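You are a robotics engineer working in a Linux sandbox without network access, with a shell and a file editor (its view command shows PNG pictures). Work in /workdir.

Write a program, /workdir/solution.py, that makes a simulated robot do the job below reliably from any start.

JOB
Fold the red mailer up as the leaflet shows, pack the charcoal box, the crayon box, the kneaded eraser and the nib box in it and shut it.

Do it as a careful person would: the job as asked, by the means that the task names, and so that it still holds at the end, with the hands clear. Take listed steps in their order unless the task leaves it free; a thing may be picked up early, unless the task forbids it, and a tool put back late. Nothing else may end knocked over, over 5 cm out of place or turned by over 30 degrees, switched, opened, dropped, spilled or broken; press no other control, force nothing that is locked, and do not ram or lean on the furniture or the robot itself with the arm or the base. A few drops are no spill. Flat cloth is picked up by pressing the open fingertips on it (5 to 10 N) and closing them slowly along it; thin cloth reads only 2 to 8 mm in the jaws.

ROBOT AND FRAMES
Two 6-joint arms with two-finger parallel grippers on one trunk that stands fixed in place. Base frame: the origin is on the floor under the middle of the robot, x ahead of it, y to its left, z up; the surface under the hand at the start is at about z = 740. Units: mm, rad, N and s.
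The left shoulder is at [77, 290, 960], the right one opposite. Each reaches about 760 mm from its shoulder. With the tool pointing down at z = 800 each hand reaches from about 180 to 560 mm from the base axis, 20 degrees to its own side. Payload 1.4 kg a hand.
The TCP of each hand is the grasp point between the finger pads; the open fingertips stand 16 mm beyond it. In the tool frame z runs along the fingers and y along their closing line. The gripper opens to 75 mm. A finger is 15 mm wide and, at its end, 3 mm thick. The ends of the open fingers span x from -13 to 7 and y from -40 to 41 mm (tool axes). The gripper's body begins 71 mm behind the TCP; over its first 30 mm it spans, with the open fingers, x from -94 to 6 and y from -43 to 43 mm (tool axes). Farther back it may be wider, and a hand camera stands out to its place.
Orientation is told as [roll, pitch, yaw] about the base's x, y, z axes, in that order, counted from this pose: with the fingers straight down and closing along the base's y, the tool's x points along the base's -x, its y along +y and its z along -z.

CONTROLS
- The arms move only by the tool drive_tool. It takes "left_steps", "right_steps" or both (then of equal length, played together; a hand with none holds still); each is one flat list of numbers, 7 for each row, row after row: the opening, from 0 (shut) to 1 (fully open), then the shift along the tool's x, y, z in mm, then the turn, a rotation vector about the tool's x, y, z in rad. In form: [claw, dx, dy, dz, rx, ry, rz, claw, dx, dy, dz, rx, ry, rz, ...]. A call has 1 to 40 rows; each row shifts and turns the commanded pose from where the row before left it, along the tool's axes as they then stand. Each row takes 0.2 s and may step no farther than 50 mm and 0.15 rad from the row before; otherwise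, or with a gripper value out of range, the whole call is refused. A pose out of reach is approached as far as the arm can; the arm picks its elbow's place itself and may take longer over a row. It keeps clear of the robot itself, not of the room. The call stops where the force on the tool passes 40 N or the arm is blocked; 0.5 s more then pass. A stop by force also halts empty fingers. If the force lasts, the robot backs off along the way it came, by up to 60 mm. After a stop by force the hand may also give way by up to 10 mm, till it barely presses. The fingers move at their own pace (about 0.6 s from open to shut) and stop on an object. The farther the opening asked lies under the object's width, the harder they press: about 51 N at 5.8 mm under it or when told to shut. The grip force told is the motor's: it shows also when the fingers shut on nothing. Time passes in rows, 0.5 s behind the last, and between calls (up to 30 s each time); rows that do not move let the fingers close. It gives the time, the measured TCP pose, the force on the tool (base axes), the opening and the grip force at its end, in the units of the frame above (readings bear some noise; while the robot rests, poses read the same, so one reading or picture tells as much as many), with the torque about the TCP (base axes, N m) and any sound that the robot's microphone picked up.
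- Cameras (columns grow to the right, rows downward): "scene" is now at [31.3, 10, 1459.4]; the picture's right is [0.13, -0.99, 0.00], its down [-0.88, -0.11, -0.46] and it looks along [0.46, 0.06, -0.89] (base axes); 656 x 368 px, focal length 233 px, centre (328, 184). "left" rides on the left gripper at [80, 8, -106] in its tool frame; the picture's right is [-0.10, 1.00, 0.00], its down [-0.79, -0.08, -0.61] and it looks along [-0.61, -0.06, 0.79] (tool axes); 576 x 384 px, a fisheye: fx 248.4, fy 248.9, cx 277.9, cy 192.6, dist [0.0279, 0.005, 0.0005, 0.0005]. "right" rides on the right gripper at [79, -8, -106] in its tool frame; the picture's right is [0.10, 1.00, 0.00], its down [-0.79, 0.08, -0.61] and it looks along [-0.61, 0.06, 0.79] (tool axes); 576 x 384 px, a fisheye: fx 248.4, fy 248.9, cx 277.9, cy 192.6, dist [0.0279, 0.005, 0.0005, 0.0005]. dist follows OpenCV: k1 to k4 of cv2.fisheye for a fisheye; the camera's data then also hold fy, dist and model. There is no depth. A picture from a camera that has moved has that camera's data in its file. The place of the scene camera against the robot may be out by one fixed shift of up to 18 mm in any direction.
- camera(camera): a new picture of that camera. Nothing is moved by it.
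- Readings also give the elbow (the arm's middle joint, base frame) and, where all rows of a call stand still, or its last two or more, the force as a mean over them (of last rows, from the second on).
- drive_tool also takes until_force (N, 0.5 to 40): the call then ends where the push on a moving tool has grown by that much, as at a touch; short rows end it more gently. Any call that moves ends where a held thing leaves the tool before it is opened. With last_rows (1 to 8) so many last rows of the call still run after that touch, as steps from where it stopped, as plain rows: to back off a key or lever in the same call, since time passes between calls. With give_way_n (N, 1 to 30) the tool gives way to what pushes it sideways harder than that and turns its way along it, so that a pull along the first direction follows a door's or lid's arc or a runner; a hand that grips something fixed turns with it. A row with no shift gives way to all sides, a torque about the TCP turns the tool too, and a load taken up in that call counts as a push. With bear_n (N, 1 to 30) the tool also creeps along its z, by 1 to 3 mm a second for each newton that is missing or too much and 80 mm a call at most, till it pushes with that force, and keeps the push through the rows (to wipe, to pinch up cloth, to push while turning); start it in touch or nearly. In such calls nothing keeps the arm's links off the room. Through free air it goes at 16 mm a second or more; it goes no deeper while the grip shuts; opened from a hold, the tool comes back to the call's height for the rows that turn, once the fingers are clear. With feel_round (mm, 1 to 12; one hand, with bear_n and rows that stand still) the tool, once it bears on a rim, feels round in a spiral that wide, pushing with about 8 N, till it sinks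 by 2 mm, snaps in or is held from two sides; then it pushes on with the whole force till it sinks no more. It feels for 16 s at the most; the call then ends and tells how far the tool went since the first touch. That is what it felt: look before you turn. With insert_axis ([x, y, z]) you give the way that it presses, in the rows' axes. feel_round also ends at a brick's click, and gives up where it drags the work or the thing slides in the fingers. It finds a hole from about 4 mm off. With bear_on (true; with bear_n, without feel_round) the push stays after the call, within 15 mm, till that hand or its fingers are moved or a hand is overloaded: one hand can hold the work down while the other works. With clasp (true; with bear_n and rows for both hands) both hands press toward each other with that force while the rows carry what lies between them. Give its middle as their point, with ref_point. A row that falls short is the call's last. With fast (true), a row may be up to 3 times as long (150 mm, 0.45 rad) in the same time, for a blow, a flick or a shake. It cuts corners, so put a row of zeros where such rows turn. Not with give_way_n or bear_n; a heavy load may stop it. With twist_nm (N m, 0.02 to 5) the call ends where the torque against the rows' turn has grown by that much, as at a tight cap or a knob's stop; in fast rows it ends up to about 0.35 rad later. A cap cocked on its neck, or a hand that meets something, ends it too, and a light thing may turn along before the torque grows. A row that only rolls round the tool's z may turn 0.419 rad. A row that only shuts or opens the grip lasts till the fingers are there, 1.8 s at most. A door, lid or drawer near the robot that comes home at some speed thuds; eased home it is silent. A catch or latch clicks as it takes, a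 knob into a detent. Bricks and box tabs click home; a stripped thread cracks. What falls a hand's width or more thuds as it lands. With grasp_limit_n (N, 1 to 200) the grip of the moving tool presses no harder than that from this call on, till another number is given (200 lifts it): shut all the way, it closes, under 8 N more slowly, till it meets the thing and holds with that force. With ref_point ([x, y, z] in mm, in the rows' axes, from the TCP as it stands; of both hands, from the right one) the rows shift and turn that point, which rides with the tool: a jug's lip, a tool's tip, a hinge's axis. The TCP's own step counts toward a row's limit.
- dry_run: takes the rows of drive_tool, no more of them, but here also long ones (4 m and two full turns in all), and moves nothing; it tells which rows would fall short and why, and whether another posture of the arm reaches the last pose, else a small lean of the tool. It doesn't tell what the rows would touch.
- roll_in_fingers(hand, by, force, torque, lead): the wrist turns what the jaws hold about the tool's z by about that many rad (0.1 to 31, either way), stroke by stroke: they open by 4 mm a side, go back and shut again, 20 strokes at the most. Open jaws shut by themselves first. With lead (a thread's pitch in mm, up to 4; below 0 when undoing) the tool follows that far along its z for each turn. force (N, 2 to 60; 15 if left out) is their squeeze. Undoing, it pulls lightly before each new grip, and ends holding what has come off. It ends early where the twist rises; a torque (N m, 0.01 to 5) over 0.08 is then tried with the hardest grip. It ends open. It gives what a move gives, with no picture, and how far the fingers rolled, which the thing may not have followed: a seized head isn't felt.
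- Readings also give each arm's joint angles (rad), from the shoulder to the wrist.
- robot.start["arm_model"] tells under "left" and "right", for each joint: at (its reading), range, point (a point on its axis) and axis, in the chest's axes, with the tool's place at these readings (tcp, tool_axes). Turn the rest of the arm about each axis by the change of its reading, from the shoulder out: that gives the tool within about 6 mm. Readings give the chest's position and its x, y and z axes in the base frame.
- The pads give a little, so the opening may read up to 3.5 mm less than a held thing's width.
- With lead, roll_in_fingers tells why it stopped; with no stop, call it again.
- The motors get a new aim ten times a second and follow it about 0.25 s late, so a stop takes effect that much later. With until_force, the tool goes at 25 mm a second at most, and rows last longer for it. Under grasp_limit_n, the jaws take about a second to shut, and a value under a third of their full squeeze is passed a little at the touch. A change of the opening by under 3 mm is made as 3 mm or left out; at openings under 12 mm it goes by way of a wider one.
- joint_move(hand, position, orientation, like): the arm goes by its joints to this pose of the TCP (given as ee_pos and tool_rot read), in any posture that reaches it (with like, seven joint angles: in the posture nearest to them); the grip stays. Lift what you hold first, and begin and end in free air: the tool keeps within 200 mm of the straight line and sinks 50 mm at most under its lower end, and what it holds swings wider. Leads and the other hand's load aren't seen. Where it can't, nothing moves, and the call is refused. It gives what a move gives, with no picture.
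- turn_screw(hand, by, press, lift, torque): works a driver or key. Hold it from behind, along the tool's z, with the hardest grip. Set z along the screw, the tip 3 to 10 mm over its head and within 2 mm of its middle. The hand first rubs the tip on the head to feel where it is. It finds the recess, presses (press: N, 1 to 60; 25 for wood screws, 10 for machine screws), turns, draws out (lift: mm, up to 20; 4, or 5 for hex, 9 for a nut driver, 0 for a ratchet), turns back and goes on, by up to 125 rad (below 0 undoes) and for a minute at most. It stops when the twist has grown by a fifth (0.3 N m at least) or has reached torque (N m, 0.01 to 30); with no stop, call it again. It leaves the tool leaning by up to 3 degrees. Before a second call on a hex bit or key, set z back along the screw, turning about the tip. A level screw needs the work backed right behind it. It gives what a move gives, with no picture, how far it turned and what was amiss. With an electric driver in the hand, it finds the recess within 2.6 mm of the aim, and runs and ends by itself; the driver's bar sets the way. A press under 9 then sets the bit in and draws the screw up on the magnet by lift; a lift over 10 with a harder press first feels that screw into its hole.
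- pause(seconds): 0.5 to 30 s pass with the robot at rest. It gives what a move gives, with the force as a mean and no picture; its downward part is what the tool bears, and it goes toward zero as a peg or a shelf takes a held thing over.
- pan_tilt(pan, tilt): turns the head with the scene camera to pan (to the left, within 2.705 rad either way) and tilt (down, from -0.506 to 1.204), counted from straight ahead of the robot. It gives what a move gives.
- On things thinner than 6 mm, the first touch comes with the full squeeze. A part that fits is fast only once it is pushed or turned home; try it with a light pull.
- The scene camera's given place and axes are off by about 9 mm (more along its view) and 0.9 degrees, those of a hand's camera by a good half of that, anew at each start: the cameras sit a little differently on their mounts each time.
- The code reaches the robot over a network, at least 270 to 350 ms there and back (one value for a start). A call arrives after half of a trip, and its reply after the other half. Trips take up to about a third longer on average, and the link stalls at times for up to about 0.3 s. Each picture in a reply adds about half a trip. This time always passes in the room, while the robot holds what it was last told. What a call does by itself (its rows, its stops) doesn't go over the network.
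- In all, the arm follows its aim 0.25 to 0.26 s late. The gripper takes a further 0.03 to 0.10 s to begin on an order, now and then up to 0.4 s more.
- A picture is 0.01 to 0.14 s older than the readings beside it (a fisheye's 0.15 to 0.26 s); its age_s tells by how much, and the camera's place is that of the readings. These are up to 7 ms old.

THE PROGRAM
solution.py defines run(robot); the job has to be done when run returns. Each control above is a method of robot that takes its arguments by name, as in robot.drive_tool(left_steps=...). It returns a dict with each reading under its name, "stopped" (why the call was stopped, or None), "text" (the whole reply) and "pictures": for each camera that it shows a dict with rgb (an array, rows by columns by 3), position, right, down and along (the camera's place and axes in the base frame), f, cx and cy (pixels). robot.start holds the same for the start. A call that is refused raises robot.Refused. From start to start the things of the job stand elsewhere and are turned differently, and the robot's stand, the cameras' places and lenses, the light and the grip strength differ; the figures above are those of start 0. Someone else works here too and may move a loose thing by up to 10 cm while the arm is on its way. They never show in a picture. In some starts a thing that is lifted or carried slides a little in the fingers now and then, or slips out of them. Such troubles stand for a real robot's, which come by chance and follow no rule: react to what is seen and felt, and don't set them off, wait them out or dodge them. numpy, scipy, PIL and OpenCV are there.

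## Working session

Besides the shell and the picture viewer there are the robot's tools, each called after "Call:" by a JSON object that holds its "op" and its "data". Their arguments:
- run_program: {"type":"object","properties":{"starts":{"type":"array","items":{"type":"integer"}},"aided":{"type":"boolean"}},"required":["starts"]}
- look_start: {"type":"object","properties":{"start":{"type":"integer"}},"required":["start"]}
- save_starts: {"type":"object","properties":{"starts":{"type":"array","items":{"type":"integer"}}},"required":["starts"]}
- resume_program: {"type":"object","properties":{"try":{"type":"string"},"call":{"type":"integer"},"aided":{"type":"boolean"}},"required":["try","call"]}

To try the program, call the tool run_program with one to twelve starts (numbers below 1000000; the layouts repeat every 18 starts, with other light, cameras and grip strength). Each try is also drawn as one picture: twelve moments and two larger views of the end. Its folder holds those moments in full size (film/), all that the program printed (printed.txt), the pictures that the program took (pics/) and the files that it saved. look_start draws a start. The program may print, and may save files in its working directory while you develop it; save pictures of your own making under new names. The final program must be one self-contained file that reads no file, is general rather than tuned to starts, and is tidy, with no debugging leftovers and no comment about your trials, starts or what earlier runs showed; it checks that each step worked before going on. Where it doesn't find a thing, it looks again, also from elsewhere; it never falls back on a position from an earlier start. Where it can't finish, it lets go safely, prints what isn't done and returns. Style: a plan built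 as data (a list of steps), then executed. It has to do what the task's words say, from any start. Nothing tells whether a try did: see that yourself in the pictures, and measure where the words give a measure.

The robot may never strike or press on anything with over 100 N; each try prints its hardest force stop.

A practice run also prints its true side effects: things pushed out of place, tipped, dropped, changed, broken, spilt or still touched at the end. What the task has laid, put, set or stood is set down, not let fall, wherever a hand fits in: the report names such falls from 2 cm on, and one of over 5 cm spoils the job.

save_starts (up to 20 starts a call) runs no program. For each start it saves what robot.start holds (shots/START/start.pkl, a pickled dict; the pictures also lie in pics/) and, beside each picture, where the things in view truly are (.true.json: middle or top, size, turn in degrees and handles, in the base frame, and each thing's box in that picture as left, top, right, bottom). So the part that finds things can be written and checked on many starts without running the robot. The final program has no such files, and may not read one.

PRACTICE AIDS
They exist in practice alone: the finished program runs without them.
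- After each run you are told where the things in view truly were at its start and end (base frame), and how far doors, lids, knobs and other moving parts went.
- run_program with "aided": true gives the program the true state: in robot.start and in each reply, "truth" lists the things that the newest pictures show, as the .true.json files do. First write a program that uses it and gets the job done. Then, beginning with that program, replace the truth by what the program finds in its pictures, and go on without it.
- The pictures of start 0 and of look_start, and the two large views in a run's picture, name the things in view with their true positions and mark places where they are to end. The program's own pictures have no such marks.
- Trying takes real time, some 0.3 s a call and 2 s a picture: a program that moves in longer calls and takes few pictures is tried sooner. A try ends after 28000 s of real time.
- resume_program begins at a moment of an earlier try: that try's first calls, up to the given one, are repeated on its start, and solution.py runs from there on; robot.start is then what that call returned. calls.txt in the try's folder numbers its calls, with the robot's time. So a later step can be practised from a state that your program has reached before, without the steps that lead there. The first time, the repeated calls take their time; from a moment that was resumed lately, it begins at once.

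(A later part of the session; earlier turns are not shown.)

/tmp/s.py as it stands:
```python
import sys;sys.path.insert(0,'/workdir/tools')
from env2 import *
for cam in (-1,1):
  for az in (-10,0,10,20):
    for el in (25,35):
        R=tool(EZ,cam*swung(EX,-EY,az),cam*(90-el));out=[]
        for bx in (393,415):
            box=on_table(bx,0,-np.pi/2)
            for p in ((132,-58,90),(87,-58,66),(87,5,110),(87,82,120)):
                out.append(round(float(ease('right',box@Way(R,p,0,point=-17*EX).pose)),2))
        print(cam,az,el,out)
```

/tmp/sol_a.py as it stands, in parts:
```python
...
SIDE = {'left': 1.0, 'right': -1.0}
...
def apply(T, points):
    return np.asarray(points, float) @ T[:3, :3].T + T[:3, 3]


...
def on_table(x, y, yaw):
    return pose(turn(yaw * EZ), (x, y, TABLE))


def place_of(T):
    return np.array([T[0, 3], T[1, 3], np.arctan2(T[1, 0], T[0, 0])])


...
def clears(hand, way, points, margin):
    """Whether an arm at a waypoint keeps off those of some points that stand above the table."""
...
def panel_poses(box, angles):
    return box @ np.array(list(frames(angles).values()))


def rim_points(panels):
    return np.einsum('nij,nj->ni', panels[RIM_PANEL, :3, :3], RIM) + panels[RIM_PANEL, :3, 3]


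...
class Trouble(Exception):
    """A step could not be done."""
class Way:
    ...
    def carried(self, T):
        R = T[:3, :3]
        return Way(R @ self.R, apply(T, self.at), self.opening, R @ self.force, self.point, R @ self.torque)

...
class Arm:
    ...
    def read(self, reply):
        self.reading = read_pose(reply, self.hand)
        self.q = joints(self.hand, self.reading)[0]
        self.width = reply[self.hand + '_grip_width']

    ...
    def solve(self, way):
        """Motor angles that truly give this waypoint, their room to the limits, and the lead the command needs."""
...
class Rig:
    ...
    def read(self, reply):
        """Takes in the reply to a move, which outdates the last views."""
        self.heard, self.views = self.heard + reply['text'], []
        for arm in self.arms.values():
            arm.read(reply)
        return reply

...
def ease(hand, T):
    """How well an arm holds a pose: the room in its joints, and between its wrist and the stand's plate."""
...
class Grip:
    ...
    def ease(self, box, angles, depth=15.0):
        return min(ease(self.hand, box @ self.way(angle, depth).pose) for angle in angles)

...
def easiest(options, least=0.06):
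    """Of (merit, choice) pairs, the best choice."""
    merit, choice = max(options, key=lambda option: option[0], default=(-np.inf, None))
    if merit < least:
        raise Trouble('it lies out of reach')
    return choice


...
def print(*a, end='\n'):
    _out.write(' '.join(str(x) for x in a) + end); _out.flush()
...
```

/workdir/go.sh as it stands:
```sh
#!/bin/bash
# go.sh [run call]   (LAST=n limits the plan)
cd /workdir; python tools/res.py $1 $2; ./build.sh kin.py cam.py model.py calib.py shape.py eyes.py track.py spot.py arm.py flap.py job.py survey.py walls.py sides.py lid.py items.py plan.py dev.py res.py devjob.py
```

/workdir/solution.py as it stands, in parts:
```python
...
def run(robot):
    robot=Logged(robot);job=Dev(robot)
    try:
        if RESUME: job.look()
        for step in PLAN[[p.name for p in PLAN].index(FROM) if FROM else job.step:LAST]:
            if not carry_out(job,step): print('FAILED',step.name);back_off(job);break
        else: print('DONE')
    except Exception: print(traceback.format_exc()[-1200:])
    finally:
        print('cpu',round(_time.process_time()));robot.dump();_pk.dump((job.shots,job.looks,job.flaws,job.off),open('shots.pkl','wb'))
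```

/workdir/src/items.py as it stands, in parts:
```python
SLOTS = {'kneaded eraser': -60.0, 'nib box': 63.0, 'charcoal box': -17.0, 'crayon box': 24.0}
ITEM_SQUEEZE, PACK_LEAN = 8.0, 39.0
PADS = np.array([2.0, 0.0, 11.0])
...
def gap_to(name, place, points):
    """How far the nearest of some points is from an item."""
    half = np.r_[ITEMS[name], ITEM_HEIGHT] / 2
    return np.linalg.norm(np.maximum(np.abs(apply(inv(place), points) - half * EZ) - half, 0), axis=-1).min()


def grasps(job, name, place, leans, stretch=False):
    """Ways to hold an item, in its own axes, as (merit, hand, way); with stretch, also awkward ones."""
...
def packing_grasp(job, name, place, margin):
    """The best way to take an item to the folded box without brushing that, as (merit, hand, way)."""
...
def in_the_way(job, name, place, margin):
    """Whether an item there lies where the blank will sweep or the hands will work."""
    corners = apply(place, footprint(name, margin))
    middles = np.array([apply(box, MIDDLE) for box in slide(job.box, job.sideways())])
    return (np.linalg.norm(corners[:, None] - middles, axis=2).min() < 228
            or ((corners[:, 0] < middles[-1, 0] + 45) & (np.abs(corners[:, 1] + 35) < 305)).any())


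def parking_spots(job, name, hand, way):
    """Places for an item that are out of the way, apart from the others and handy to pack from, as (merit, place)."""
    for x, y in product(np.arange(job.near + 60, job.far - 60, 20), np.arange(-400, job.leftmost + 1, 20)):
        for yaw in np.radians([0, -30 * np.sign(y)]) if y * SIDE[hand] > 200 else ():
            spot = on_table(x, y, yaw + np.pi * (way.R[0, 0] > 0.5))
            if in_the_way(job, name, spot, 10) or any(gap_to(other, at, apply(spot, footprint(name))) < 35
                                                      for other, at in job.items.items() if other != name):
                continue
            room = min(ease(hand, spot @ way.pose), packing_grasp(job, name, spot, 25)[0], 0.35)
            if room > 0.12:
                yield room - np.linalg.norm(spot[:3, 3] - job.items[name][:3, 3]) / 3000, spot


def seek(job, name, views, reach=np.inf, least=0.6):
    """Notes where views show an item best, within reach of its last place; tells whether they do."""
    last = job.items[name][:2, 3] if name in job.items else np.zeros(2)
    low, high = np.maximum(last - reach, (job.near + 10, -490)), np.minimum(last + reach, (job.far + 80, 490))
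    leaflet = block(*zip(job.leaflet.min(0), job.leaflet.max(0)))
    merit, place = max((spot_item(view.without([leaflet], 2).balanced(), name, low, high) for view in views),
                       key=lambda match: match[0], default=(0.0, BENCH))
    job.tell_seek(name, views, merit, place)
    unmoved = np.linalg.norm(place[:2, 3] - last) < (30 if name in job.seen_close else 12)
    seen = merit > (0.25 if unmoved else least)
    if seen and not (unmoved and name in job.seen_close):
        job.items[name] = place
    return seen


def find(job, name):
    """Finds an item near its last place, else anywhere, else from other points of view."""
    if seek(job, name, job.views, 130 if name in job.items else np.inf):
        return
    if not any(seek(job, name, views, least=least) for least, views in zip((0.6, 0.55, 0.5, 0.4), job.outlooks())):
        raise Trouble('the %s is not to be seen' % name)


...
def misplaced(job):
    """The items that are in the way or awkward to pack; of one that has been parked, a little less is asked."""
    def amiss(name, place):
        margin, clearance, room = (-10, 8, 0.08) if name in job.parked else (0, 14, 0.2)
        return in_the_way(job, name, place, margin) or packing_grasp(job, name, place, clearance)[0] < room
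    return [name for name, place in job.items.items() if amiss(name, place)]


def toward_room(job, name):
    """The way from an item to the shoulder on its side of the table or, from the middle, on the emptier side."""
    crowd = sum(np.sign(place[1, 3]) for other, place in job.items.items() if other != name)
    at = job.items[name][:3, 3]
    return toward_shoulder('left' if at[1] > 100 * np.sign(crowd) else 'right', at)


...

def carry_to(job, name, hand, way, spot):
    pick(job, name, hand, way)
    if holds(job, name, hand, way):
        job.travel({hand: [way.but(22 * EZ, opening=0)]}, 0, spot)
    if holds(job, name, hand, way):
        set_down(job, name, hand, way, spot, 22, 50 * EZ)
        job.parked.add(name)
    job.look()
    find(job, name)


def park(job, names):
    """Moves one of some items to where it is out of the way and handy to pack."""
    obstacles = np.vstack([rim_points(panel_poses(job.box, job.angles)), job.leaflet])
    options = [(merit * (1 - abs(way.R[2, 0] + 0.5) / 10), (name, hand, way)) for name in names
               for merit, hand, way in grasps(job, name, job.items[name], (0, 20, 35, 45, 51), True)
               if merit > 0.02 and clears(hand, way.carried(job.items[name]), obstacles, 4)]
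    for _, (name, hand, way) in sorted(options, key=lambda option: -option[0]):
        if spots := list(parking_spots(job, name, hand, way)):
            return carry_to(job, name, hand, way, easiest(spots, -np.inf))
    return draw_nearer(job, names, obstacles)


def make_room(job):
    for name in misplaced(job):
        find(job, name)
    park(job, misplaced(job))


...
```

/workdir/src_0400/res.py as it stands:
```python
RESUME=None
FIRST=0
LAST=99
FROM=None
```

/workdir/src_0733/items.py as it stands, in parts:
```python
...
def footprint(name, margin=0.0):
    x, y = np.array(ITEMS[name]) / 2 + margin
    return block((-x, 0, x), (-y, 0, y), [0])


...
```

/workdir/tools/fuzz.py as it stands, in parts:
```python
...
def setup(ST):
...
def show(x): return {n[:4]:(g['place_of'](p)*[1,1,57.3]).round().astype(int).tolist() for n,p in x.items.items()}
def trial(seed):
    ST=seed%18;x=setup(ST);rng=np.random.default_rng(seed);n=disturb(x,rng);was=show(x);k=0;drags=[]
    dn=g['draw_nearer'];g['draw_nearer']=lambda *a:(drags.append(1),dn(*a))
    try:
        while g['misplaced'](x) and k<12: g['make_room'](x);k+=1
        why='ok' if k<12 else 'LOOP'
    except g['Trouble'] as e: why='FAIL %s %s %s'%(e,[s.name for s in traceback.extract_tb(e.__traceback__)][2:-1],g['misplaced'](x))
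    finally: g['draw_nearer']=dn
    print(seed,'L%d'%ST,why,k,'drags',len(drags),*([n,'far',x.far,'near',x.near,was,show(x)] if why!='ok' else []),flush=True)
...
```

View /workdir/pics/t.png

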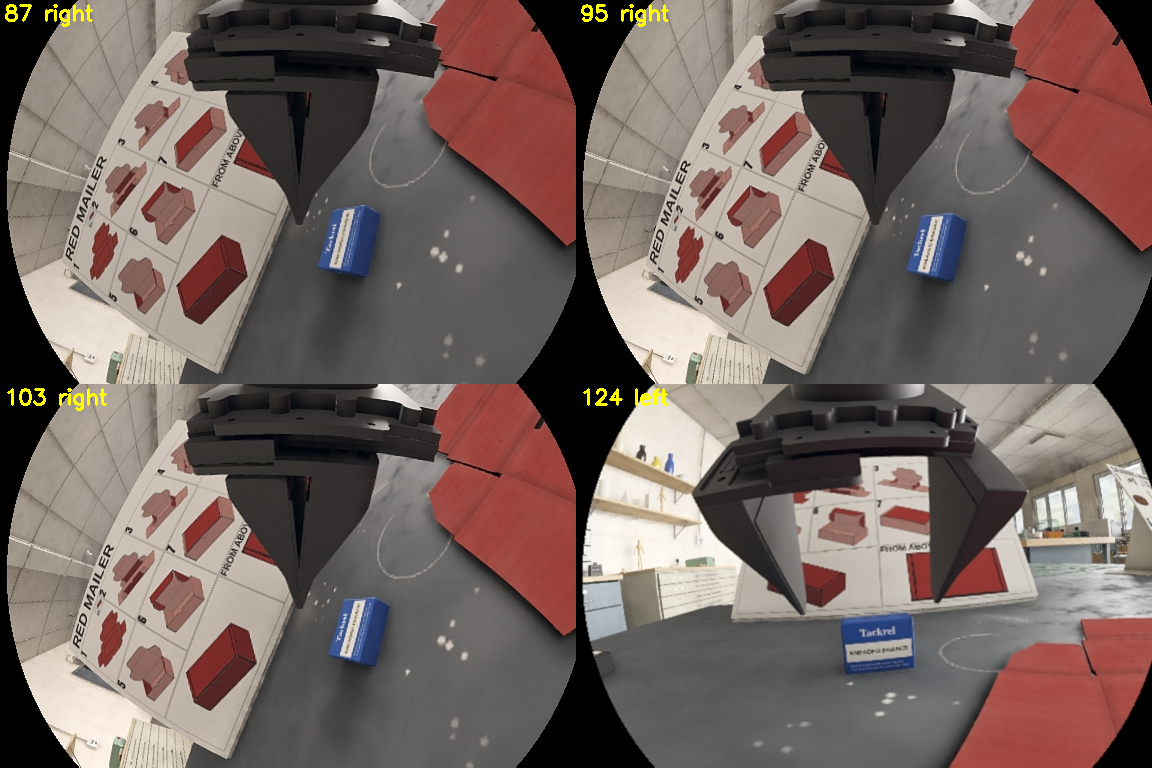

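```bash
cd /workdir && pkill -f fuzz.py; grep -c " ok " /tmp/f1.txt; grep -v " ok . drags 0" /tmp/f1.txt; python - <<'EOF'
p='src/items.py';s=open(p).read()
a=s.index('def toward_room(');b=s.index('def carry_to(')
s=s[:a]+s[b:]
a=s.index('def parking_spots(');b=s.index('def seek(')
s=s[:a]+'''def apart(job, name, place):
    corners = apply(place, footprint(name))
    return all(gap_to(other, at, corners) > 35 for other, at in job.items.items() if other != name)


def parking_spots(job, name, hand, way):
    """Places for an item that are out of the way, apart from the others and handy to pack from, as (merit, place)."""
    for x, y in product(np.arange(job.near + 60, job.far - 60, 20), np.arange(-400, job.leftmost + 1, 20)):
        for yaw in np.radians([0, -30 * np.sign(y)]) if y * SIDE[hand] > 200 else ():
            spot = on_table(x, y, yaw + np.pi * (way.R[0, 0] > 0.5))
            if apart(job, name, spot) and not in_the_way(job, name, spot, 10):
                room = min(ease(hand, spot @ way.pose), packing_grasp(job, name, spot, 25)[0], 0.35)
                if room > 0.12:
                    yield room - np.linalg.norm(spot[:3, 3] - job.items[name][:3, 3]) / 3000, spot


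def handover_spots(job, name, hand, way):
    """Free places beside the mailer from where the other hand can take an item on, as (merit, place)."""
    outline = ConvexHull(rim_points(panel_poses(job.box, job.angles))[:, :2]).equations
    for change in product(range(-120, 21, 20), np.arange(-60, 261, 20) * -SIDE[hand], (-0.5, 0, 0.5)):
        spot = on_table(*place_of(job.items[name]) + change)
        corners = apply(spot, footprint(name))
        beside = (corners[:, :2] @ outline[:, :2].T + outline[:, 2]).min(0).max()
        room = job.arms[hand].solve(way.carried(spot))[1] + 0.02
        if room > 0.03 and min(beside, corners[:, 0].min() - job.near) > 5 and apart(job, name, spot):
            for merit, taker, _ in grasps(job, name, spot, CARRY_LEANS, True):
                if taker != hand and merit > 0.04:
                    yield min(merit, room), spot


'''+s[b:]
a=s.index('def park(');b=s.index('def make_room(')
s=s[:a]+'''def park(job, names):
    """Moves one of some items to where it is out of the way and handy to pack, or else to the other hand."""
    obstacles = np.vstack([rim_points(panel_poses(job.box, job.angles)), job.leaflet])
    options = [(merit * (1 - abs(way.R[2, 0] + 0.5) / 10), (name, hand, way)) for name in names
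               for merit, hand, way in grasps(job, name, job.items[name], CARRY_LEANS, True)
               if merit > 0.02 and clears(hand, way.carried(job.items[name]), obstacles, 4)]
    for spots_for, (_, grasp) in product((parking_spots, handover_spots), sorted(options, key=lambda pair: -pair[0])):
        if spots := list(spots_for(job, *grasp)):
            carry_to(job, *grasp, easiest(spots, -np.inf))
            return
    raise Trouble('the %s cannot be moved out of the way' % ' and the '.join(names))


'''+s[b:]
s=s.replace("ITEM_SQUEEZE, PACK_LEAN = 8.0, 39.0","ITEM_SQUEEZE, PACK_LEAN, CARRY_LEANS = 8.0, 39.0, (0, 20, 35, 45, 51)")
open(p,'w').write(s)
s=open('tools/fuzz.py').read().replace("dn=g['draw_nearer'];g['draw_nearer']=lambda *a:(drags.append(1),dn(*a))","dn=g['handover_spots'];g['handover_spots']=lambda *a:(drags.append(1),dn(*a))[1]").replace("g['draw_nearer']=dn","g['handover_spots']=dn");open('tools/fuzz.py','w').write(s)
EOF
sed -n '/^def make_room/,/^def lower_in/p' src/items.py; grep -n toward_shoulder src/*.py | grep -v res.py
./go.sh
python - <<'EOF'
import sys;sys.path.insert(0,'/workdir/tools')
from fuzz import *
for e in ((681,2,-83),(680,-30,-87),(720,0,-83),(740,60,-83),(700,-40,-83),(750,100,-87),(720,100,-87)):
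    x=setup(4)
    for n,p in {'charcoal box':(602,229,2),'kneaded eraser':e,'nib box':(540,-355,30)}.items(): x.items[n]=g['on_table'](p[0]-2,p[1]-6,np.radians(p[2]))
    try:
        for k in range(8):
            if not g['misplaced'](x): break
            t=time.time();g['make_room'](x);print(show(x)['knea'],round(time.time()-t),end='; ')
    except g['Trouble'] as t: print(e,t,[s.name for s in traceback.extract_tb(t.__traceback__)])
    print()
EOF
```

```text
34
112 L4 ok 3 drags 1
def make_room(job):
    for name in misplaced(job):
        find(job, name)
    park(job, misplaced(job))


def lower_in(job, name, hand, way, poses, first):
src/job.py:8:def toward_shoulder(hand, at):
src/job.py:57:            ways = {hand: [Way(upright(toward_shoulder(hand, at)), at, 0)] * 3 for hand, at in spots.items()}
[559, 56, -54] 22; [558, 300, 0] 2; 
[558, 44, -58] 24; [558, 300, 0] 3; 
(720, 0, -83) the kneaded eraser cannot be moved out of the way ['<module>', 'make_room', 'park']

(740, 60, -83) the kneaded eraser cannot be moved out of the way ['<module>', 'make_room', 'park']

[578, 54, -54] 22; [578, 300, 0] 3; 
(750, 100, -87) the kneaded eraser cannot be moved out of the way ['<module>', 'make_room', 'park']

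(720, 100, -87) the kneaded eraser cannot be moved out of the way ['<module>', 'make_room', 'park']
```

```bash
cd /workdir && python - <<'EOF'
p='src/items.py';s=open(p).read()
s=s.replace('''        find(job, name)
    park(job, misplaced(job))
''','''        find(job, name)
    if names := misplaced(job):
        park(job, names)
''').replace("range(-120, 21, 20), np.arange(-60, 261, 20) * -SIDE[hand]","range(-120, 1, 30), np.arange(-60, 271, 30) * -SIDE[hand]")
open(p,'w').write(s)
EOF
./go.sh; python - <<'EOF'
import sys;sys.path.insert(0,'/workdir/tools')
from fuzz import *
x=setup(4);n='kneaded eraser'
for e in ((720,0,-83),(740,60,-83),(720,100,-87),(760,270,-73)):
    x.items[n]=g['on_table'](e[0],e[1],np.radians(e[2]));x.items['charcoal box']=g['on_table'](500,300,0)
    for lean in (45,51,57,63,69):
        for m,h,w in g['grasps'](x,n,x.items[n],[lean],True):
            if m>0: print(e,lean,round(m,2),h,[int(p[:,2].min()-740) for p in g['arm_parts'](h,w.carried(x.items[n]).pose,w.opening)])
EOF
LAST=3 ./go.sh 109/94 82
```

```text
(720, 0, -83) 63 0.02 right [2, 9, 19, 24, 28, 2, 9, 19, 24, 28, 32, 115, 65, 3, -25, 137, 131, 137, 102, 161]
(720, 0, -83) 69 0.03 right [3, 8, 15, 19, 22, 3, 8, 15, 19, 22, 25, 110, 57, -11, -40, 127, 108, 115, 81, 161]
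(720, 0, -83) 69 0.07 right [3, 8, 15, 19, 22, 3, 8, 15, 19, 22, 25, 110, 57, -11, -40, 127, 109, 115, 83, 160]
(740, 60, -83) 69 0.03 left [3, 8, 15, 19, 22, 3, 8, 15, 19, 22, 25, 110, 57, -11, -40, 125, 113, 118, 85, 161]
(720, 100, -87) 51 0.01 left [2, 12, 26, 33, 39, 2, 12, 26, 33, 39, 44, 123, 80, 33, 5, 154, 169, 172, 141, 161]
(720, 100, -87) 57 0.06 left [2, 10, 22, 28, 34, 2, 10, 22, 28, 34, 38, 120, 73, 18, -10, 146, 151, 157, 125, 161]
(720, 100, -87) 57 0.1 left [2, 10, 22, 28, 34, 2, 10, 22, 28, 34, 38, 120, 73, 18, -10, 146, 151, 158, 126, 162]
(720, 100, -87) 63 0.1 left [2, 9, 19, 24, 28, 2, 9, 19, 24, 28, 32, 115, 65, 3, -25, 137, 131, 137, 108, 162]
(720, 100, -87) 63 0.1 left [2, 9, 19, 24, 28, 2, 9, 19, 24, 28, 32, 115, 65, 3, -25, 137, 131, 137, 110, 162]
(720, 100, -87) 69 0.1 left [3, 8, 15, 19, 22, 3, 8, 15, 19, 22, 25, 110, 57, -11, -40, 126, 108, 116, 90, 162]
(720, 100, -87) 69 0.1 left [3, 8, 15, 19, 22, 3, 8, 15, 19, 22, 25, 110, 57, -11, -40, 126, 109, 116, 91, 162]
(760, 270, -73) 57 0.01 left [2, 10, 22, 28, 34, 2, 10, 22, 28, 34, 38, 120, 73, 18, -10, 147, 154, 157, 124, 160]
(760, 270, -73) 57 0.05 left [2, 10, 22, 28, 34, 2, 10, 22, 28, 34, 38, 120, 73, 18, -10, 147, 154, 157, 126, 161]
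(760, 270, -73) 63 0.08 left [2, 9, 19, 24, 28, 2, 9, 19, 24, 28, 32, 115, 65, 3, -25, 137, 133, 137, 108, 161]
(760, 270, -73) 63 0.1 left [2, 9, 19, 24, 28, 2, 9, 19, 24, 28, 32, 115, 65, 3, -25, 137, 133, 137, 110, 161]
(760, 270, -73) 69 0.1 left [3, 8, 15, 19, 22, 3, 8, 15, 19, 22, 25, 110, 57, -11, -40, 127, 111, 115, 90, 161]
(760, 270, -73) 69 0.1 left [3, 8, 15, 19, 22, 3, 8, 15, 19, 22, 25, 110, 57, -11, -40, 127, 111, 116, 92, 161]
```

Call:
{"op": "resume_program", "data": {"try": "107_start94", "call": 96}}

```text
start 94: the program ran to its end; ended at 326 s after 29 calls; force stops 0; side effects: none; picture: runs/112_start94/film.png
truly, at the start (base frame, mm): red mailer middle [486.0, -78.0, 741.0], turned 139.0 degrees; charcoal box middle [588.0, 147.0, 748.0], turned -32.0 degrees; red mailer inside top [484.0, -81.0, 743.0], turned 139.0 degrees; crayon box middle [408.0, -434.0, 748.0], turned -154.0 degrees; kneaded eraser middle [657.0, 52.0, 748.0], turned -87.0 degrees; nib box middle [548.0, -340.0, 748.0], turned 42.0 degrees; red mailer tuck flap middle [339.0, -250.0, 741.0], turned to -0.0 degrees (shut 90.0, open 0.0); red mailer lid middle [386.0, -195.0, 741.0], turned to -0.0 degrees (shut 90.0, open 0.0); red mailer right lid wing middle [305.0, -127.0, 741.0], turned to 0.0 degrees (shut 90.0, open 0.0); red mailer back wall middle [436.0, -137.0, 741.0], turned to -0.0 degrees (shut 90.0, open 0.0); red mailer left lid wing middle [466.0, -265.0, 741.0], turned to 0.0 degrees (shut 90.0, open 0.0); red mailer right back ear middle [347.0, -60.0, 741.0], turned to 0.0 degrees (shut 90.0, open 0.0); red mailer left back ear middle [526.0, -212.0, 741.0], turned to 0.0 degrees (shut 90.0, open 0.0); red mailer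 right outer wall middle [391.0, 4.0, 741.0], turned to -0.0 degrees (shut 90.0, open 0.0); red mailer right wall top middle [369.0, 23.0, 741.0], turned to -0.0 degrees (shut 90.0, open 0.0); red mailer left outer wall middle [581.0, -159.0, 741.0], turned to -0.0 degrees (shut 90.0, open 0.0)
truly, at the end (base frame, mm): red mailer middle [486.0, -78.0, 741.0], turned 139.0 degrees; charcoal box middle [602.0, 229.0, 748.0], turned 2.0 degrees; red mailer inside top [484.0, -81.0, 743.0], turned 139.0 degrees; crayon box middle [408.0, -434.0, 748.0], turned -154.0 degrees; kneaded eraser middle [556.0, 310.0, 748.0], turned 1.0 degrees; nib box middle [540.0, -355.0, 748.0], turned 30.0 degrees; red mailer tuck flap middle [339.0, -250.0, 741.0], turned to -0.0 degrees (shut 90.0, open 0.0); red mailer lid middle [386.0, -195.0, 741.0], turned to -0.0 degrees (shut 90.0, open 0.0); red mailer left lid wing middle [466.0, -265.0, 741.0], turned to 0.0 degrees (shut 90.0, open 0.0); red mailer right lid wing middle [305.0, -127.0, 741.0], turned to 0.0 degrees (shut 90.0, open 0.0); red mailer back wall middle [436.0, -137.0, 741.0], turned to -0.0 degrees (shut 90.0, open 0.0); red mailer left back ear middle [526.0, -212.0, 741.0], turned to 0.0 degrees (shut 90.0, open 0.0); red mailer right back ear middle [347.0, -60.0, 741.0], turned to 0.0 degrees (shut 90.0, open 0.0); red mailer right inner wall middle [347.0, 42.0, 741.0], turned to -0.0 degrees (shut 90.0, open 0.0); red mailer left outer wall middle [581.0, -159.0, 741.0], turned to -0.0 degrees (shut 90.0, open 0.0); red mailer right front ear middle [447.0, 57.0, 741.0], turned to -0.0 degrees (shut 90.0, open 0.0)
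truly, parts that move: red mailer tuck flap turns from 90 (shut) to 0 (open) degrees: -0 at the start, -0 to -0 on the way, -0 at the end; red mailer lid turns from 90 (shut) to 0 (open) degrees: -0 at the start, -0 to -0 on the way, -0 at the end; red mailer right lid wing turns from 90 (shut) to 0 (open) degrees: 0 at the start, 0 to 0 on the way, 0 at the end; red mailer back wall turns from 90 (shut) to 0 (open) degrees: -0 at the start, -0 to -0 on the way, -0 at the end; red mailer left lid wing turns from 90 (shut) to 0 (open) degrees: 0 at the start, 0 to 0 on the way, 0 at the end; red mailer right back ear turns from 90 (shut) to 0 (open) degrees: 0 at the start, 0 to 0 on the way, 0 at the end; red mailer left back ear turns from 90 (shut) to 0 (open) degrees: 0 at the start, 0 to 0 on the way, 0 at the end; red mailer right outer wall turns from 90 (shut) to 0 (open) degrees: -0 at the start, -0 to -0 on the way, -0 at the end
```

```bash
cd /workdir && cat runs/112_start94/out.txt; tail -8 runs/105_start58/out.txt; N=$(tail -1 runs/105_start58/calls.txt | cut -d' ' -f1); echo $N; ./go.sh 105/58 $N && sed -i 's/        if RESUME: job.look()/        if RESUME: job.lid_home=False;job.look()/' solution.py
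```

```text
  85 look q 0.92 moved [-1  0  0] 
== 85 make room t=248
  98 look q 0.92 moved [1 0 0] 
== 98 make room t=291
    seek kneaded eraser ['l'] 0.71 [561.  53.  -1.] err [0. 0. 0.]
 111 look q 0.92 moved [0 0 0] 
DONE
cpu 27
 431 in r off [ 2 -8  0] F [-1  2 -5] w 31.4
 432 free r off [ 2 -2  0] F [ 0  0 -3] w 44.9
 433 down r off [1 4 3] F [-1  0 -4] w 44.9
 434 press r off [ 1  4 -3] F [ 0 -1 -9] w 44.9
 435 press r off [ 0  4 -3] F [  0   0 -19] w 44.9
 443 look q 0.90 moved [ 4 -7 -3] {'front': 88, 'back': 92, 'lid': 84, 'tuck': 85, 'wing L': 64, 'wing R': 67}
DONE
cpu 220
443
```

Call:
{"op": "resume_program", "data": {"try": "105_start58", "call": 443}}

```text
start 58: the program ran to its end; ended at 1317 s after 13 calls; force stops 1, the hardest at 40 N; side effects: none; picture: runs/113_start58/film.png
truly, at the start (base frame, mm): red mailer middle [486.0, -78.0, 741.0], turned 139.0 degrees; charcoal box middle [588.0, 147.0, 748.0], turned -32.0 degrees; red mailer inside top [484.0, -81.0, 743.0], turned 139.0 degrees; crayon box middle [408.0, -434.0, 748.0], turned -154.0 degrees; kneaded eraser middle [657.0, 52.0, 748.0], turned -87.0 degrees; nib box middle [548.0, -340.0, 748.0], turned 42.0 degrees; red mailer tuck flap middle [339.0, -250.0, 741.0], turned to -0.0 degrees (shut 90.0, open 0.0); red mailer left lid wing middle [466.0, -265.0, 741.0], turned to 0.0 degrees (shut 90.0, open 0.0); red mailer lid middle [386.0, -195.0, 741.0], turned to -0.0 degrees (shut 90.0, open 0.0); bent leg middle [459.0, -783.0, 751.0], turned -95.0 degrees
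truly, at the end (base frame, mm): red mailer right wall top middle [405.0, -98.0, 794.0], turned to 91.1 degrees (shut 90.0, open 0.0); red mailer left wall top middle [413.0, 92.0, 794.0], turned to 94.6 degrees (shut 90.0, open 0.0); red mailer right outer wall middle [405.0, -101.0, 768.0], turned to 89.5 degrees (shut 90.0, open 0.0); red mailer right inner wall middle [405.0, -94.0, 769.0], turned to 88.1 degrees (shut 90.0, open 0.0); red mailer right lid wing middle [406.0, -90.0, 774.0], turned to 88.8 degrees (shut 90.0, open 0.0); red mailer left outer wall middle [413.0, 96.0, 768.0], turned to 89.5 degrees (shut 90.0, open 0.0); red mailer left inner wall middle [413.0, 88.0, 768.0], turned to 84.6 degrees (shut 90.0, open 0.0); red mailer left lid wing middle [413.0, 83.0, 774.0], turned to 94.2 degrees (shut 90.0, open 0.0); red mailer lid middle [410.0, -3.0, 793.0], turned to 90.7 degrees (shut 90.0, open 0.0); red mailer tuck flap middle [360.0, -1.0, 768.0], turned to 88.8 degrees (shut 90.0, open 0.0); red mailer front wall middle [357.0, -1.0, 768.0], turned to 89.3 degrees (shut 90.0, open 0.0); red mailer back wall middle [460.0, -5.0, 768.0], turned to 91.2 degrees (shut 90.0, open 0.0)
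truly, parts that move: red mailer tuck flap turns from 90 (shut) to 0 (open) degrees: -0 at the start, -23 to 142.2 on the way, 88.8 at the end; red mailer left lid wing turns from 90 (shut) to 0 (open) degrees: 0 at the start, 0 to 162.7 on the way, 94.2 at the end; red mailer lid turns from 90 (shut) to 0 (open) degrees: -0 at the start, -64.7 to 91.5 on the way, 90.7 at the end; red mailer right lid wing turns from 90 (shut) to 0 (open) degrees: 0 at the start, 0 to 150.9 on the way, 88.8 at the end; red mailer left back ear turns from 90 (shut) to 0 (open) degrees: 0 at the start, -27.9 to 144.3 on the way, 89.4 at the end; red mailer back wall turns from 90 (shut) to 0 (open) degrees: -0 at the start, -0.1 to 146.7 on the way, 91.2 at the end; red mailer right back ear turns from 90 (shut) to 0 (open) degrees: 0 at the start, -27.9 to 140.1 on the way, 89.4 at the end; red mailer right inner wall turns from 90 (shut) to 0 (open) degrees: -0 at the start, -0 to 111.4 on the way, 88.1 at the end
```

```bash
cd /workdir; cat runs/113_start58/out.txt; grep -n "TEXT\|cut short" runs/105_start58/out.txt; python tools/final.py && wc -l solution.py
```

```text
 446 look q 0.89 moved [0 0 0] 
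== 446 shut the lid t=1294
 449 press r off [ 1 -4 -3] F [ 0  0 -9] w 45.4
 450 press r off [ 1 -4 -4] F [  0   0 -19] w 45.1
 456 look q 0.89 moved [0 0 0] {'lid': 93, 'tuck': 83, 'wing L': 62, 'wing R': 65}
DONE
cpu 12
29: 130 TEXT ['stopped in row 7 (right hand): the force on the tool passed its limit at 40']
30:lift the front wall's edge: a move was cut short: stopped in row 7 (right hand): the force on the tool passed its limit at 40 N (the readings are from after the stop); the commanded pose is now the measured one
72: 264 TEXT ['heard: click']
82: 297 TEXT ['heard: click']
unused set()
undefined set()
twice set()
2182 lines; over 120: 0 over 132: []
no doc ['carry_to']
2181 solution.py
```

```bash
cd /workdir && python - <<'EOF'
p='src/items.py';s=open(p).read()
s=s.replace('''def carry_to(job, name, hand, way, spot):
''','''def carry_to(job, name, hand, way, spot):
    """Sets an item down at another place on the table, and looks where it has got to."""
''')
open(p,'w').write(s)
EOF
python tools/final.py && cp solution.py data/final_114.py && rm -rf src_0700 && cp -r src src_0700 && diff data/final_106.py solution.py | head -150
```

```text
unused set()
undefined set()
twice set()
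2183 lines; over 120: 0 over 132: []
no doc []
1719a1720,1733
> def press_lid(job, s):
>     """Presses a lid that is all but shut down, and feels whether it has gone all the way."""
>     hand, R = WORKER[s], tool(swung(EZ, -EY, -2), s * EX, 10)
>     way = Way(R, (s * 15, -65, 57), 45, -2 * EZ, fingertip(R, -EY, 45, 0.7))
>     if not job.goal(hand).force.any():
>         job.travel({hand: [way.free(45 * EZ), way.free(25 * EZ)]}, 100)
>         job.go(hand, way, speed=4)
>     for press in (10, 20):
>         job.go(hand, way.but(force=-press * EZ))
>         job.lid_home = job.arms[hand].here(0, way.point).at[2] < TABLE + way.at[2] + 3
>     job.misses[press_lid] += 1
>     job.let_up(hand, 40 * EZ)
> 
> 
1724c1738
<     hand, rest = WORKER[s], job.angles['lid']
---
>     hand, rest, job.misses[press_lid] = WORKER[s], job.angles['lid'], 0
1754,1758c1768
<     for press in (10, 20):
<         job.go(hand, job.goal(hand).but(force=-press * EZ))
<     arm = job.arms[hand]
<     job.lid_home = arm.here(0, arm.goal.point).at[2] < arm.goal.at[2] + 3
<     job.let_up(hand, 40 * EZ)
---
>     press_lid(job, s)
1787c1797
< ITEM_SQUEEZE, PACK_LEAN = 8.0, 39.0
---
> ITEM_SQUEEZE, PACK_LEAN, CARRY_LEANS = 8.0, 39.0, (0, 20, 35, 45, 51)
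1841,1843c1851,1857
< def parking_spot(job, name, hand, way):
<     """A place for an item that is out of the way, apart from the others and handy to pack from."""
<     options, start = [], job.items[name][:3, 3]
---
> def apart(job, name, place):
>     corners = apply(place, footprint(name))
>     return all(gap_to(other, at, corners) > 35 for other, at in job.items.items() if other != name)
> 
> 
> def parking_spots(job, name, hand, way):
>     """Places for an item that are out of the way, apart from the others and handy to pack from, as (merit, place)."""
1847,1852c1861,1878
<             if in_the_way(job, name, spot, 10) or any(gap_to(other, at, apply(spot, footprint(name))) < 35
<                                                       for other, at in job.items.items() if other != name):
<                 continue
<             room = min(ease(hand, spot @ way.pose), packing_grasp(job, name, spot, 25)[0], 0.35)
<             options.append((room - np.linalg.norm(spot[:3, 3] - start) / 3000, spot))
<     return easiest(options)
---
>             if apart(job, name, spot) and not in_the_way(job, name, spot, 10):
>                 room = min(ease(hand, spot @ way.pose), packing_grasp(job, name, spot, 25)[0], 0.35)
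>                 if room > 0.12:
>                     yield room - np.linalg.norm(spot[:3, 3] - job.items[name][:3, 3]) / 3000, spot
> 
> 
> def handover_spots(job, name, hand, way):
>     """Free places beside the mailer from where the other hand can take an item on, as (merit, place)."""
>     outline = ConvexHull(rim_points(panel_poses(job.box, job.angles))[:, :2]).equations
>     for change in product(range(-120, 1, 30), np.arange(-60, 271, 30) * -SIDE[hand], (-0.5, 0, 0.5)):
>         spot = on_table(*place_of(job.items[name]) + change)
>         corners = apply(spot, footprint(name))
>         beside = (corners[:, :2] @ outline[:, :2].T + outline[:, 2]).min(0).max()
>         room = job.arms[hand].solve(way.carried(spot))[1] + 0.02
>         if room > 0.03 and min(beside, corners[:, 0].min() - job.near) > 5 and apart(job, name, spot):
>             for merit, taker, _ in grasps(job, name, spot, CARRY_LEANS, True):
>                 if taker != hand and merit > 0.04:
>                     yield min(merit, room), spot
1894,1895c1920,1921
< def pick(job, name, hand, way):
<     """Takes an item off the table, after a look at it from just above."""
---
> def look_closely(job, name, hand, above):
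>     """An item's place as it is seen from just above, provided that it still lies about there."""
1897c1923
<     job.travel({hand: [way.but(45 * EZ, opening=75)] * 2}, job.clear_height(), was)
---
>     job.travel({hand: [above] * 2}, job.clear_height(), was)
1905c1931,1936
<     place = job.items[name] = job.items[name] @ pose(turn(np.pi * EZ * (moved[0, 0] < 0)))
---
>     job.items[name] = job.items[name] @ pose(turn(np.pi * EZ * (moved[0, 0] < 0)))
>     return job.items[name]
> 
> 
> def pick(job, name, hand, way):
>     place = look_closely(job, name, hand, way.but(45 * EZ, opening=75))
1936,1942c1967,1968
< def park(job, names):
<     """Moves one of some items to where it is out of the way and handy to pack."""
<     obstacles = np.vstack([rim_points(panel_poses(job.box, job.angles)), job.leaflet])
<     name, hand, way = easiest([(merit * (1 - abs(way.R[2, 0] + 0.5) / 10), (name, hand, way)) for name in names
<                                for merit, hand, way in grasps(job, name, job.items[name], (0, 20, 35, 45, 51), True)
<                                if merit > 0 and clears(hand, way.carried(job.items[name]), obstacles, 4)], 0.0)
<     spot = parking_spot(job, name, hand, way)
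---
> def carry_to(job, name, hand, way, spot):
>     """Sets an item down at another place on the table, and looks where it has got to."""
1952a1979,1991
> def park(job, names):
>     """Moves one of some items to where it is out of the way and handy to pack, or else to the other hand."""
>     obstacles = np.vstack([rim_points(panel_poses(job.box, job.angles)), job.leaflet])
>     options = [(merit * (1 - abs(way.R[2, 0] + 0.5) / 10), (name, hand, way)) for name in names
>                for merit, hand, way in grasps(job, name, job.items[name], CARRY_LEANS, True)
>                if merit > 0.02 and clears(hand, way.carried(job.items[name]), obstacles, 4)]
>     for spots_for, (_, grasp) in product((parking_spots, handover_spots), sorted(options, key=lambda pair: -pair[0])):
>         if spots := list(spots_for(job, *grasp)):
>             carry_to(job, *grasp, easiest(spots, -np.inf))
>             return
>     raise Trouble('the %s cannot be moved out of the way' % ' and the '.join(names))
> 
> 
1956c1995,1996
<     park(job, misplaced(job))
---
>     if names := misplaced(job):
>         park(job, names)
2039c2079,2081
<     if job.angles['lid'] > 20:
---
>     if job.angles['lid'] > 76 and job.misses[press_lid] < 2:
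>         press_lid(job, 1)
>     elif job.angles['lid'] > 20:
```

Call:
{"op": "run_program", "data": {"starts": [97,98,99,100,101,102,103,104,105,106,107,108]}}

```text
start 97: the program ran to its end; ended at 1244 s after 419 calls; force stops 0; side effects: none; picture: runs/114_start97/film.png
truly, at the start (base frame, mm): red mailer middle [399.0, -32.0, 741.0], turned 93.0 degrees; charcoal box middle [335.0, 263.0, 748.0], turned 101.0 degrees; red mailer inside top [395.0, -32.0, 743.0], turned 93.0 degrees; crayon box middle [424.0, -293.0, 748.0], turned 94.0 degrees; kneaded eraser middle [520.0, 243.0, 748.0], turned -178.0 degrees; nib box middle [326.0, -426.0, 748.0], turned -31.0 degrees; red mailer right back ear middle [318.0, 82.0, 741.0], turned to 0.0 degrees (shut 90.0, open 0.0); red mailer right outer wall middle [394.0, 93.0, 741.0], turned to -0.0 degrees (shut 90.0, open 0.0); red mailer right wall top middle [392.0, 123.0, 741.0], turned to -0.0 degrees (shut 90.0, open 0.0); red mailer right lid wing middle [240.0, 67.0, 741.0], turned to 0.0 degrees (shut 90.0, open 0.0); red mailer right inner wall middle [391.0, 152.0, 741.0], turned to -0.0 degrees (shut 90.0, open 0.0); red mailer back wall middle [321.0, -35.0, 741.0], turned to -0.0 degrees (shut 90.0, open 0.0); red mailer lid middle [245.0, -39.0, 741.0], turned to -0.0 degrees (shut 90.0, open 0.0); red mailer right front ear middle [471.0, 89.0, 741.0], turned to -0.0 degrees (shut 90.0, open 0.0); red mailer left back ear middle [328.0, -152.0, 741.0], turned to 0.0 degrees (shut 90.0, open 0.0); red mailer left lid wing middle [249.0, -145.0, 741.0], turned to 0.0 degrees (shut 90.0, open 0.0)
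truly, at the end (base frame, mm): red mailer right wall top middle [406.0, -98.0, 794.0], turned to 94.7 degrees (shut 90.0, open 0.0); red mailer left wall top middle [416.0, 92.0, 794.0], turned to 94.8 degrees (shut 90.0, open 0.0); red mailer right outer wall middle [406.0, -101.0, 768.0], turned to 89.5 degrees (shut 90.0, open 0.0); red mailer right inner wall middle [406.0, -94.0, 768.0], turned to 84.5 degrees (shut 90.0, open 0.0); red mailer right lid wing middle [407.0, -90.0, 773.0], turned to 89.5 degrees (shut 90.0, open 0.0); red mailer left outer wall middle [416.0, 96.0, 768.0], turned to 89.5 degrees (shut 90.0, open 0.0); red mailer left inner wall middle [416.0, 89.0, 768.0], turned to 84.4 degrees (shut 90.0, open 0.0); red mailer left lid wing middle [416.0, 83.0, 773.0], turned to 94.0 degrees (shut 90.0, open 0.0); red mailer lid middle [411.0, -3.0, 792.0], turned to 91.2 degrees (shut 90.0, open 0.0); red mailer front wall middle [359.0, 0.0, 768.0], turned to 89.2 degrees (shut 90.0, open 0.0); red mailer tuck flap middle [362.0, 0.0, 767.0], turned to 88.3 degrees (shut 90.0, open 0.0); red mailer back wall middle [462.0, -5.0, 768.0], turned to 91.3 degrees (shut 90.0, open 0.0); straight arm middle [489.0, -671.0, 747.0], turned -84.0 degrees
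truly, parts that move: red mailer right back ear turns from 90 (shut) to 0 (open) degrees: 0 at the start, -27.9 to 140.9 on the way, 89.4 at the end; red mailer right outer wall turns from 90 (shut) to 0 (open) degrees: -0 at the start, -0 to 90.5 on the way, 89.5 at the end; red mailer right wall top turns from 90 (shut) to 0 (open) degrees: -0 at the start, -0 to 98.3 on the way, 94.7 at the end; red mailer right lid wing turns from 90 (shut) to 0 (open) degrees: 0 at the start, 0 to 154.7 on the way, 89.5 at the end; red mailer right inner wall turns from 90 (shut) to 0 (open) degrees: -0 at the start, -0 to 111.2 on the way, 84.5 at the end; red mailer back wall turns from 90 (shut) to 0 (open) degrees: -0 at the start, -0 to 146.7 on the way, 91.3 at the end; red mailer lid turns from 90 (shut) to 0 (open) degrees: -0 at the start, -64.4 to 91.3 on the way, 91.2 at the end; red mailer right front ear turns from 90 (shut) to 0 (open) degrees: -0 at the start, -0 to 143.7 on the way, 89.4 at the end
The mailer is folded, packed and shut.

start 98: the program ran to its end; ended at 1469 s after 498 calls; force stops 2, the hardest at 40 N; side effects: none; picture: runs/114_start98/film.png
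truly, at the start (base frame, mm): red mailer middle [409.0, 67.0, 741.0], turned 111.0 degrees; charcoal box middle [368.0, 353.0, 748.0], turned 37.0 degrees; red mailer inside top [405.0, 65.0, 743.0], turned 111.0 degrees; crayon box middle [407.0, -269.0, 748.0], turned 60.0 degrees; kneaded eraser middle [481.0, 293.0, 748.0], turned 76.0 degrees; nib box middle [485.0, -312.0, 748.0], turned -100.0 degrees; red mailer left lid wing middle [302.0, -88.0, 741.0], turned to 0.0 degrees (shut 90.0, open 0.0); red mailer right wall top middle [353.0, 211.0, 741.0], turned to 0.0 degrees (shut 90.0, open 0.0); red mailer right inner wall middle [343.0, 239.0, 741.0], turned to 0.0 degrees (shut 90.0, open 0.0); red mailer right outer wall middle [364.0, 184.0, 741.0], turned to -0.0 degrees (shut 90.0, open 0.0); red mailer left back ear middle [379.0, -70.0, 741.0], turned to 0.0 degrees (shut 90.0, open 0.0); red mailer right back ear middle [295.0, 149.0, 741.0], turned to 0.0 degrees (shut 90.0, open 0.0); red mailer right front ear middle [438.0, 204.0, 741.0], turned to -0.0 degrees (shut 90.0, open 0.0); red mailer lid middle [264.0, 12.0, 741.0], turned to -0.0 degrees (shut 90.0, open 0.0); red mailer back wall middle [336.0, 39.0, 741.0], turned to -0.0 degrees (shut 90.0, open 0.0); red mailer left outer wall middle [453.0, -50.0, 741.0], turned to -0.0 degrees (shut 90.0, open 0.0)
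truly, at the end (base frame, mm): red mailer right wall top middle [412.0, -99.0, 794.0], turned to 94.5 degrees (shut 90.0, open 0.0); red mailer right outer wall middle [411.0, -102.0, 768.0], turned to 89.5 degrees (shut 90.0, open 0.0); red mailer right inner wall middle [412.0, -95.0, 768.0], turned to 84.7 degrees (shut 90.0, open 0.0); red mailer left wall top middle [420.0, 92.0, 794.0], turned to 94.9 degrees (shut 90.0, open 0.0); red mailer right lid wing middle [412.0, -90.0, 773.0], turned to 91.5 degrees (shut 90.0, open 0.0); red mailer left outer wall middle [420.0, 95.0, 768.0], turned to 89.5 degrees (shut 90.0, open 0.0); red mailer left inner wall middle [420.0, 88.0, 768.0], turned to 84.3 degrees (shut 90.0, open 0.0); red mailer left lid wing middle [420.0, 82.0, 773.0], turned to 94.2 degrees (shut 90.0, open 0.0); red mailer lid middle [416.0, -4.0, 792.0], turned to 91.3 degrees (shut 90.0, open 0.0); red mailer front wall middle [364.0, -1.0, 768.0], turned to 89.3 degrees (shut 90.0, open 0.0); red mailer back wall middle [467.0, -6.0, 768.0], turned to 91.2 degrees (shut 90.0, open 0.0); straight arm middle [489.0, -671.0, 747.0], turned -84.0 degrees
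truly, parts that move: red mailer left lid wing turns from 90 (shut) to 0 (open) degrees: 0 at the start, 0 to 162.7 on the way, 94.2 at the end; red mailer right wall top turns from 90 (shut) to 0 (open) degrees: 0 at the start, 0 to 95 on the way, 94.5 at the end; red mailer right inner wall turns from 90 (shut) to 0 (open) degrees: 0 at the start, 0 to 111.3 on the way, 84.7 at the end; red mailer right outer wall turns from 90 (shut) to 0 (open) degrees: -0 at the start, -0 to 90.5 on the way, 89.5 at the end; red mailer left back ear turns from 90 (shut) to 0 (open) degrees: 0 at the start, -53.1 to 142.2 on the way, 89.4 at the end; red mailer right back ear turns from 90 (shut) to 0 (open) degrees: 0 at the start, -53.1 to 143.3 on the way, 89.4 at the end; red mailer right front ear turns from 90 (shut) to 0 (open) degrees: -0 at the start, -0 to 143.9 on the way, 89.4 at the end; red mailer lid turns from 90 (shut) to 0 (open) degrees: -0 at the start, -62.2 to 91.5 on the way, 91.3 at the end
raise the back wall: a move was cut short: stopped in row 10 (right hand): the force on the tool passed its limit at 40 N (the readings are from after the stop); the commanded pose is now the measured one
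pack the charcoal box: the charcoal box is not seen where it was
pack the charcoal box: a move was cut short: out of reach
The mailer is folded, packed and shut.

start 99: the program ran to its end; ended at 871 s after 242 calls; force stops 0; side effects: none; picture: runs/114_start99/film.png
truly, at the start (base frame, mm): red mailer middle [460.0, 33.0, 741.0], turned -61.0 degrees; charcoal box middle [580.0, 281.0, 748.0], turned 8.0 degrees; red mailer inside top [463.0, 35.0, 743.0], turned -61.0 degrees; crayon box middle [564.0, -234.0, 748.0], turned 174.0 degrees; kneaded eraser middle [702.0, 268.0, 748.0], turned -73.0 degrees; nib box middle [554.0, -408.0, 748.0], turned -144.0 degrees; red mailer left front ear middle [336.0, 98.0, 741.0], turned to -0.0 degrees (shut 90.0, open 0.0); red mailer left outer wall middle [399.0, 142.0, 741.0], turned to -0.0 degrees (shut 90.0, open 0.0); red mailer left wall top middle [385.0, 168.0, 741.0], turned to -0.0 degrees (shut 90.0, open 0.0); red mailer left inner wall middle [371.0, 194.0, 741.0], turned to -0.0 degrees (shut 90.0, open 0.0); red mailer front wall middle [392.0, -5.0, 741.0], turned to 0.0 degrees (shut 90.0, open 0.0); red mailer left back ear middle [470.0, 173.0, 741.0], turned to 0.0 degrees (shut 90.0, open 0.0); red mailer back wall middle [528.0, 71.0, 741.0], turned to -0.0 degrees (shut 90.0, open 0.0); red mailer left lid wing middle [544.0, 201.0, 741.0], turned to 0.0 degrees (shut 90.0, open 0.0); red mailer right front ear middle [450.0, -107.0, 741.0], turned to -0.0 degrees (shut 90.0, open 0.0); red mailer right outer wall middle [520.0, -77.0, 741.0], turned to -0.0 degrees (shut 90.0, open 0.0)
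truly, at the end (base frame, mm): red mailer middle [501.0, -105.0, 741.0], turned 12.0 degrees; charcoal box middle [580.0, 281.0, 748.0], turned 8.0 degrees; red mailer inside top [500.0, -101.0, 743.0], turned 12.0 degrees; crayon box middle [621.0, -292.0, 748.0], turned -150.0 degrees; kneaded eraser middle [497.0, 353.0, 748.0], turned -29.0 degrees; nib box middle [554.0, -408.0, 748.0], turned -144.0 degrees; red mailer left front ear middle [401.0, -200.0, 755.0], turned to -0.0 degrees (shut 90.0, open 0.0); red mailer left inner wall middle [321.0, -142.0, 742.0], turned to -0.0 degrees (shut 90.0, open 0.0); red mailer left wall top middle [350.0, -136.0, 742.0], turned to -0.1 degrees (shut 90.0, open 0.0); red mailer left outer wall middle [379.0, -130.0, 742.0], turned to 0.1 degrees (shut 90.0, open 0.0); red mailer left lid wing middle [385.0, -67.0, 844.0], turned to 0.2 degrees (shut 90.0, open 0.0); red mailer front wall middle [516.0, -177.0, 755.0], turned to 31.6 degrees (shut 90.0, open 0.0); red mailer left back ear middle [378.0, -64.0, 767.0], turned to -38.7 degrees (shut 90.0, open 0.0); red mailer lid middle [489.0, -45.0, 843.0], turned to -12.4 degrees (shut 90.0, open 0.0); red mailer tuck flap middle [486.0, -30.0, 915.0], turned to -2.6 degrees (shut 90.0, open 0.0); red mailer back wall middle [491.0, -55.0, 768.0], turned to 90.9 degrees (shut 90.0, open 0.0)
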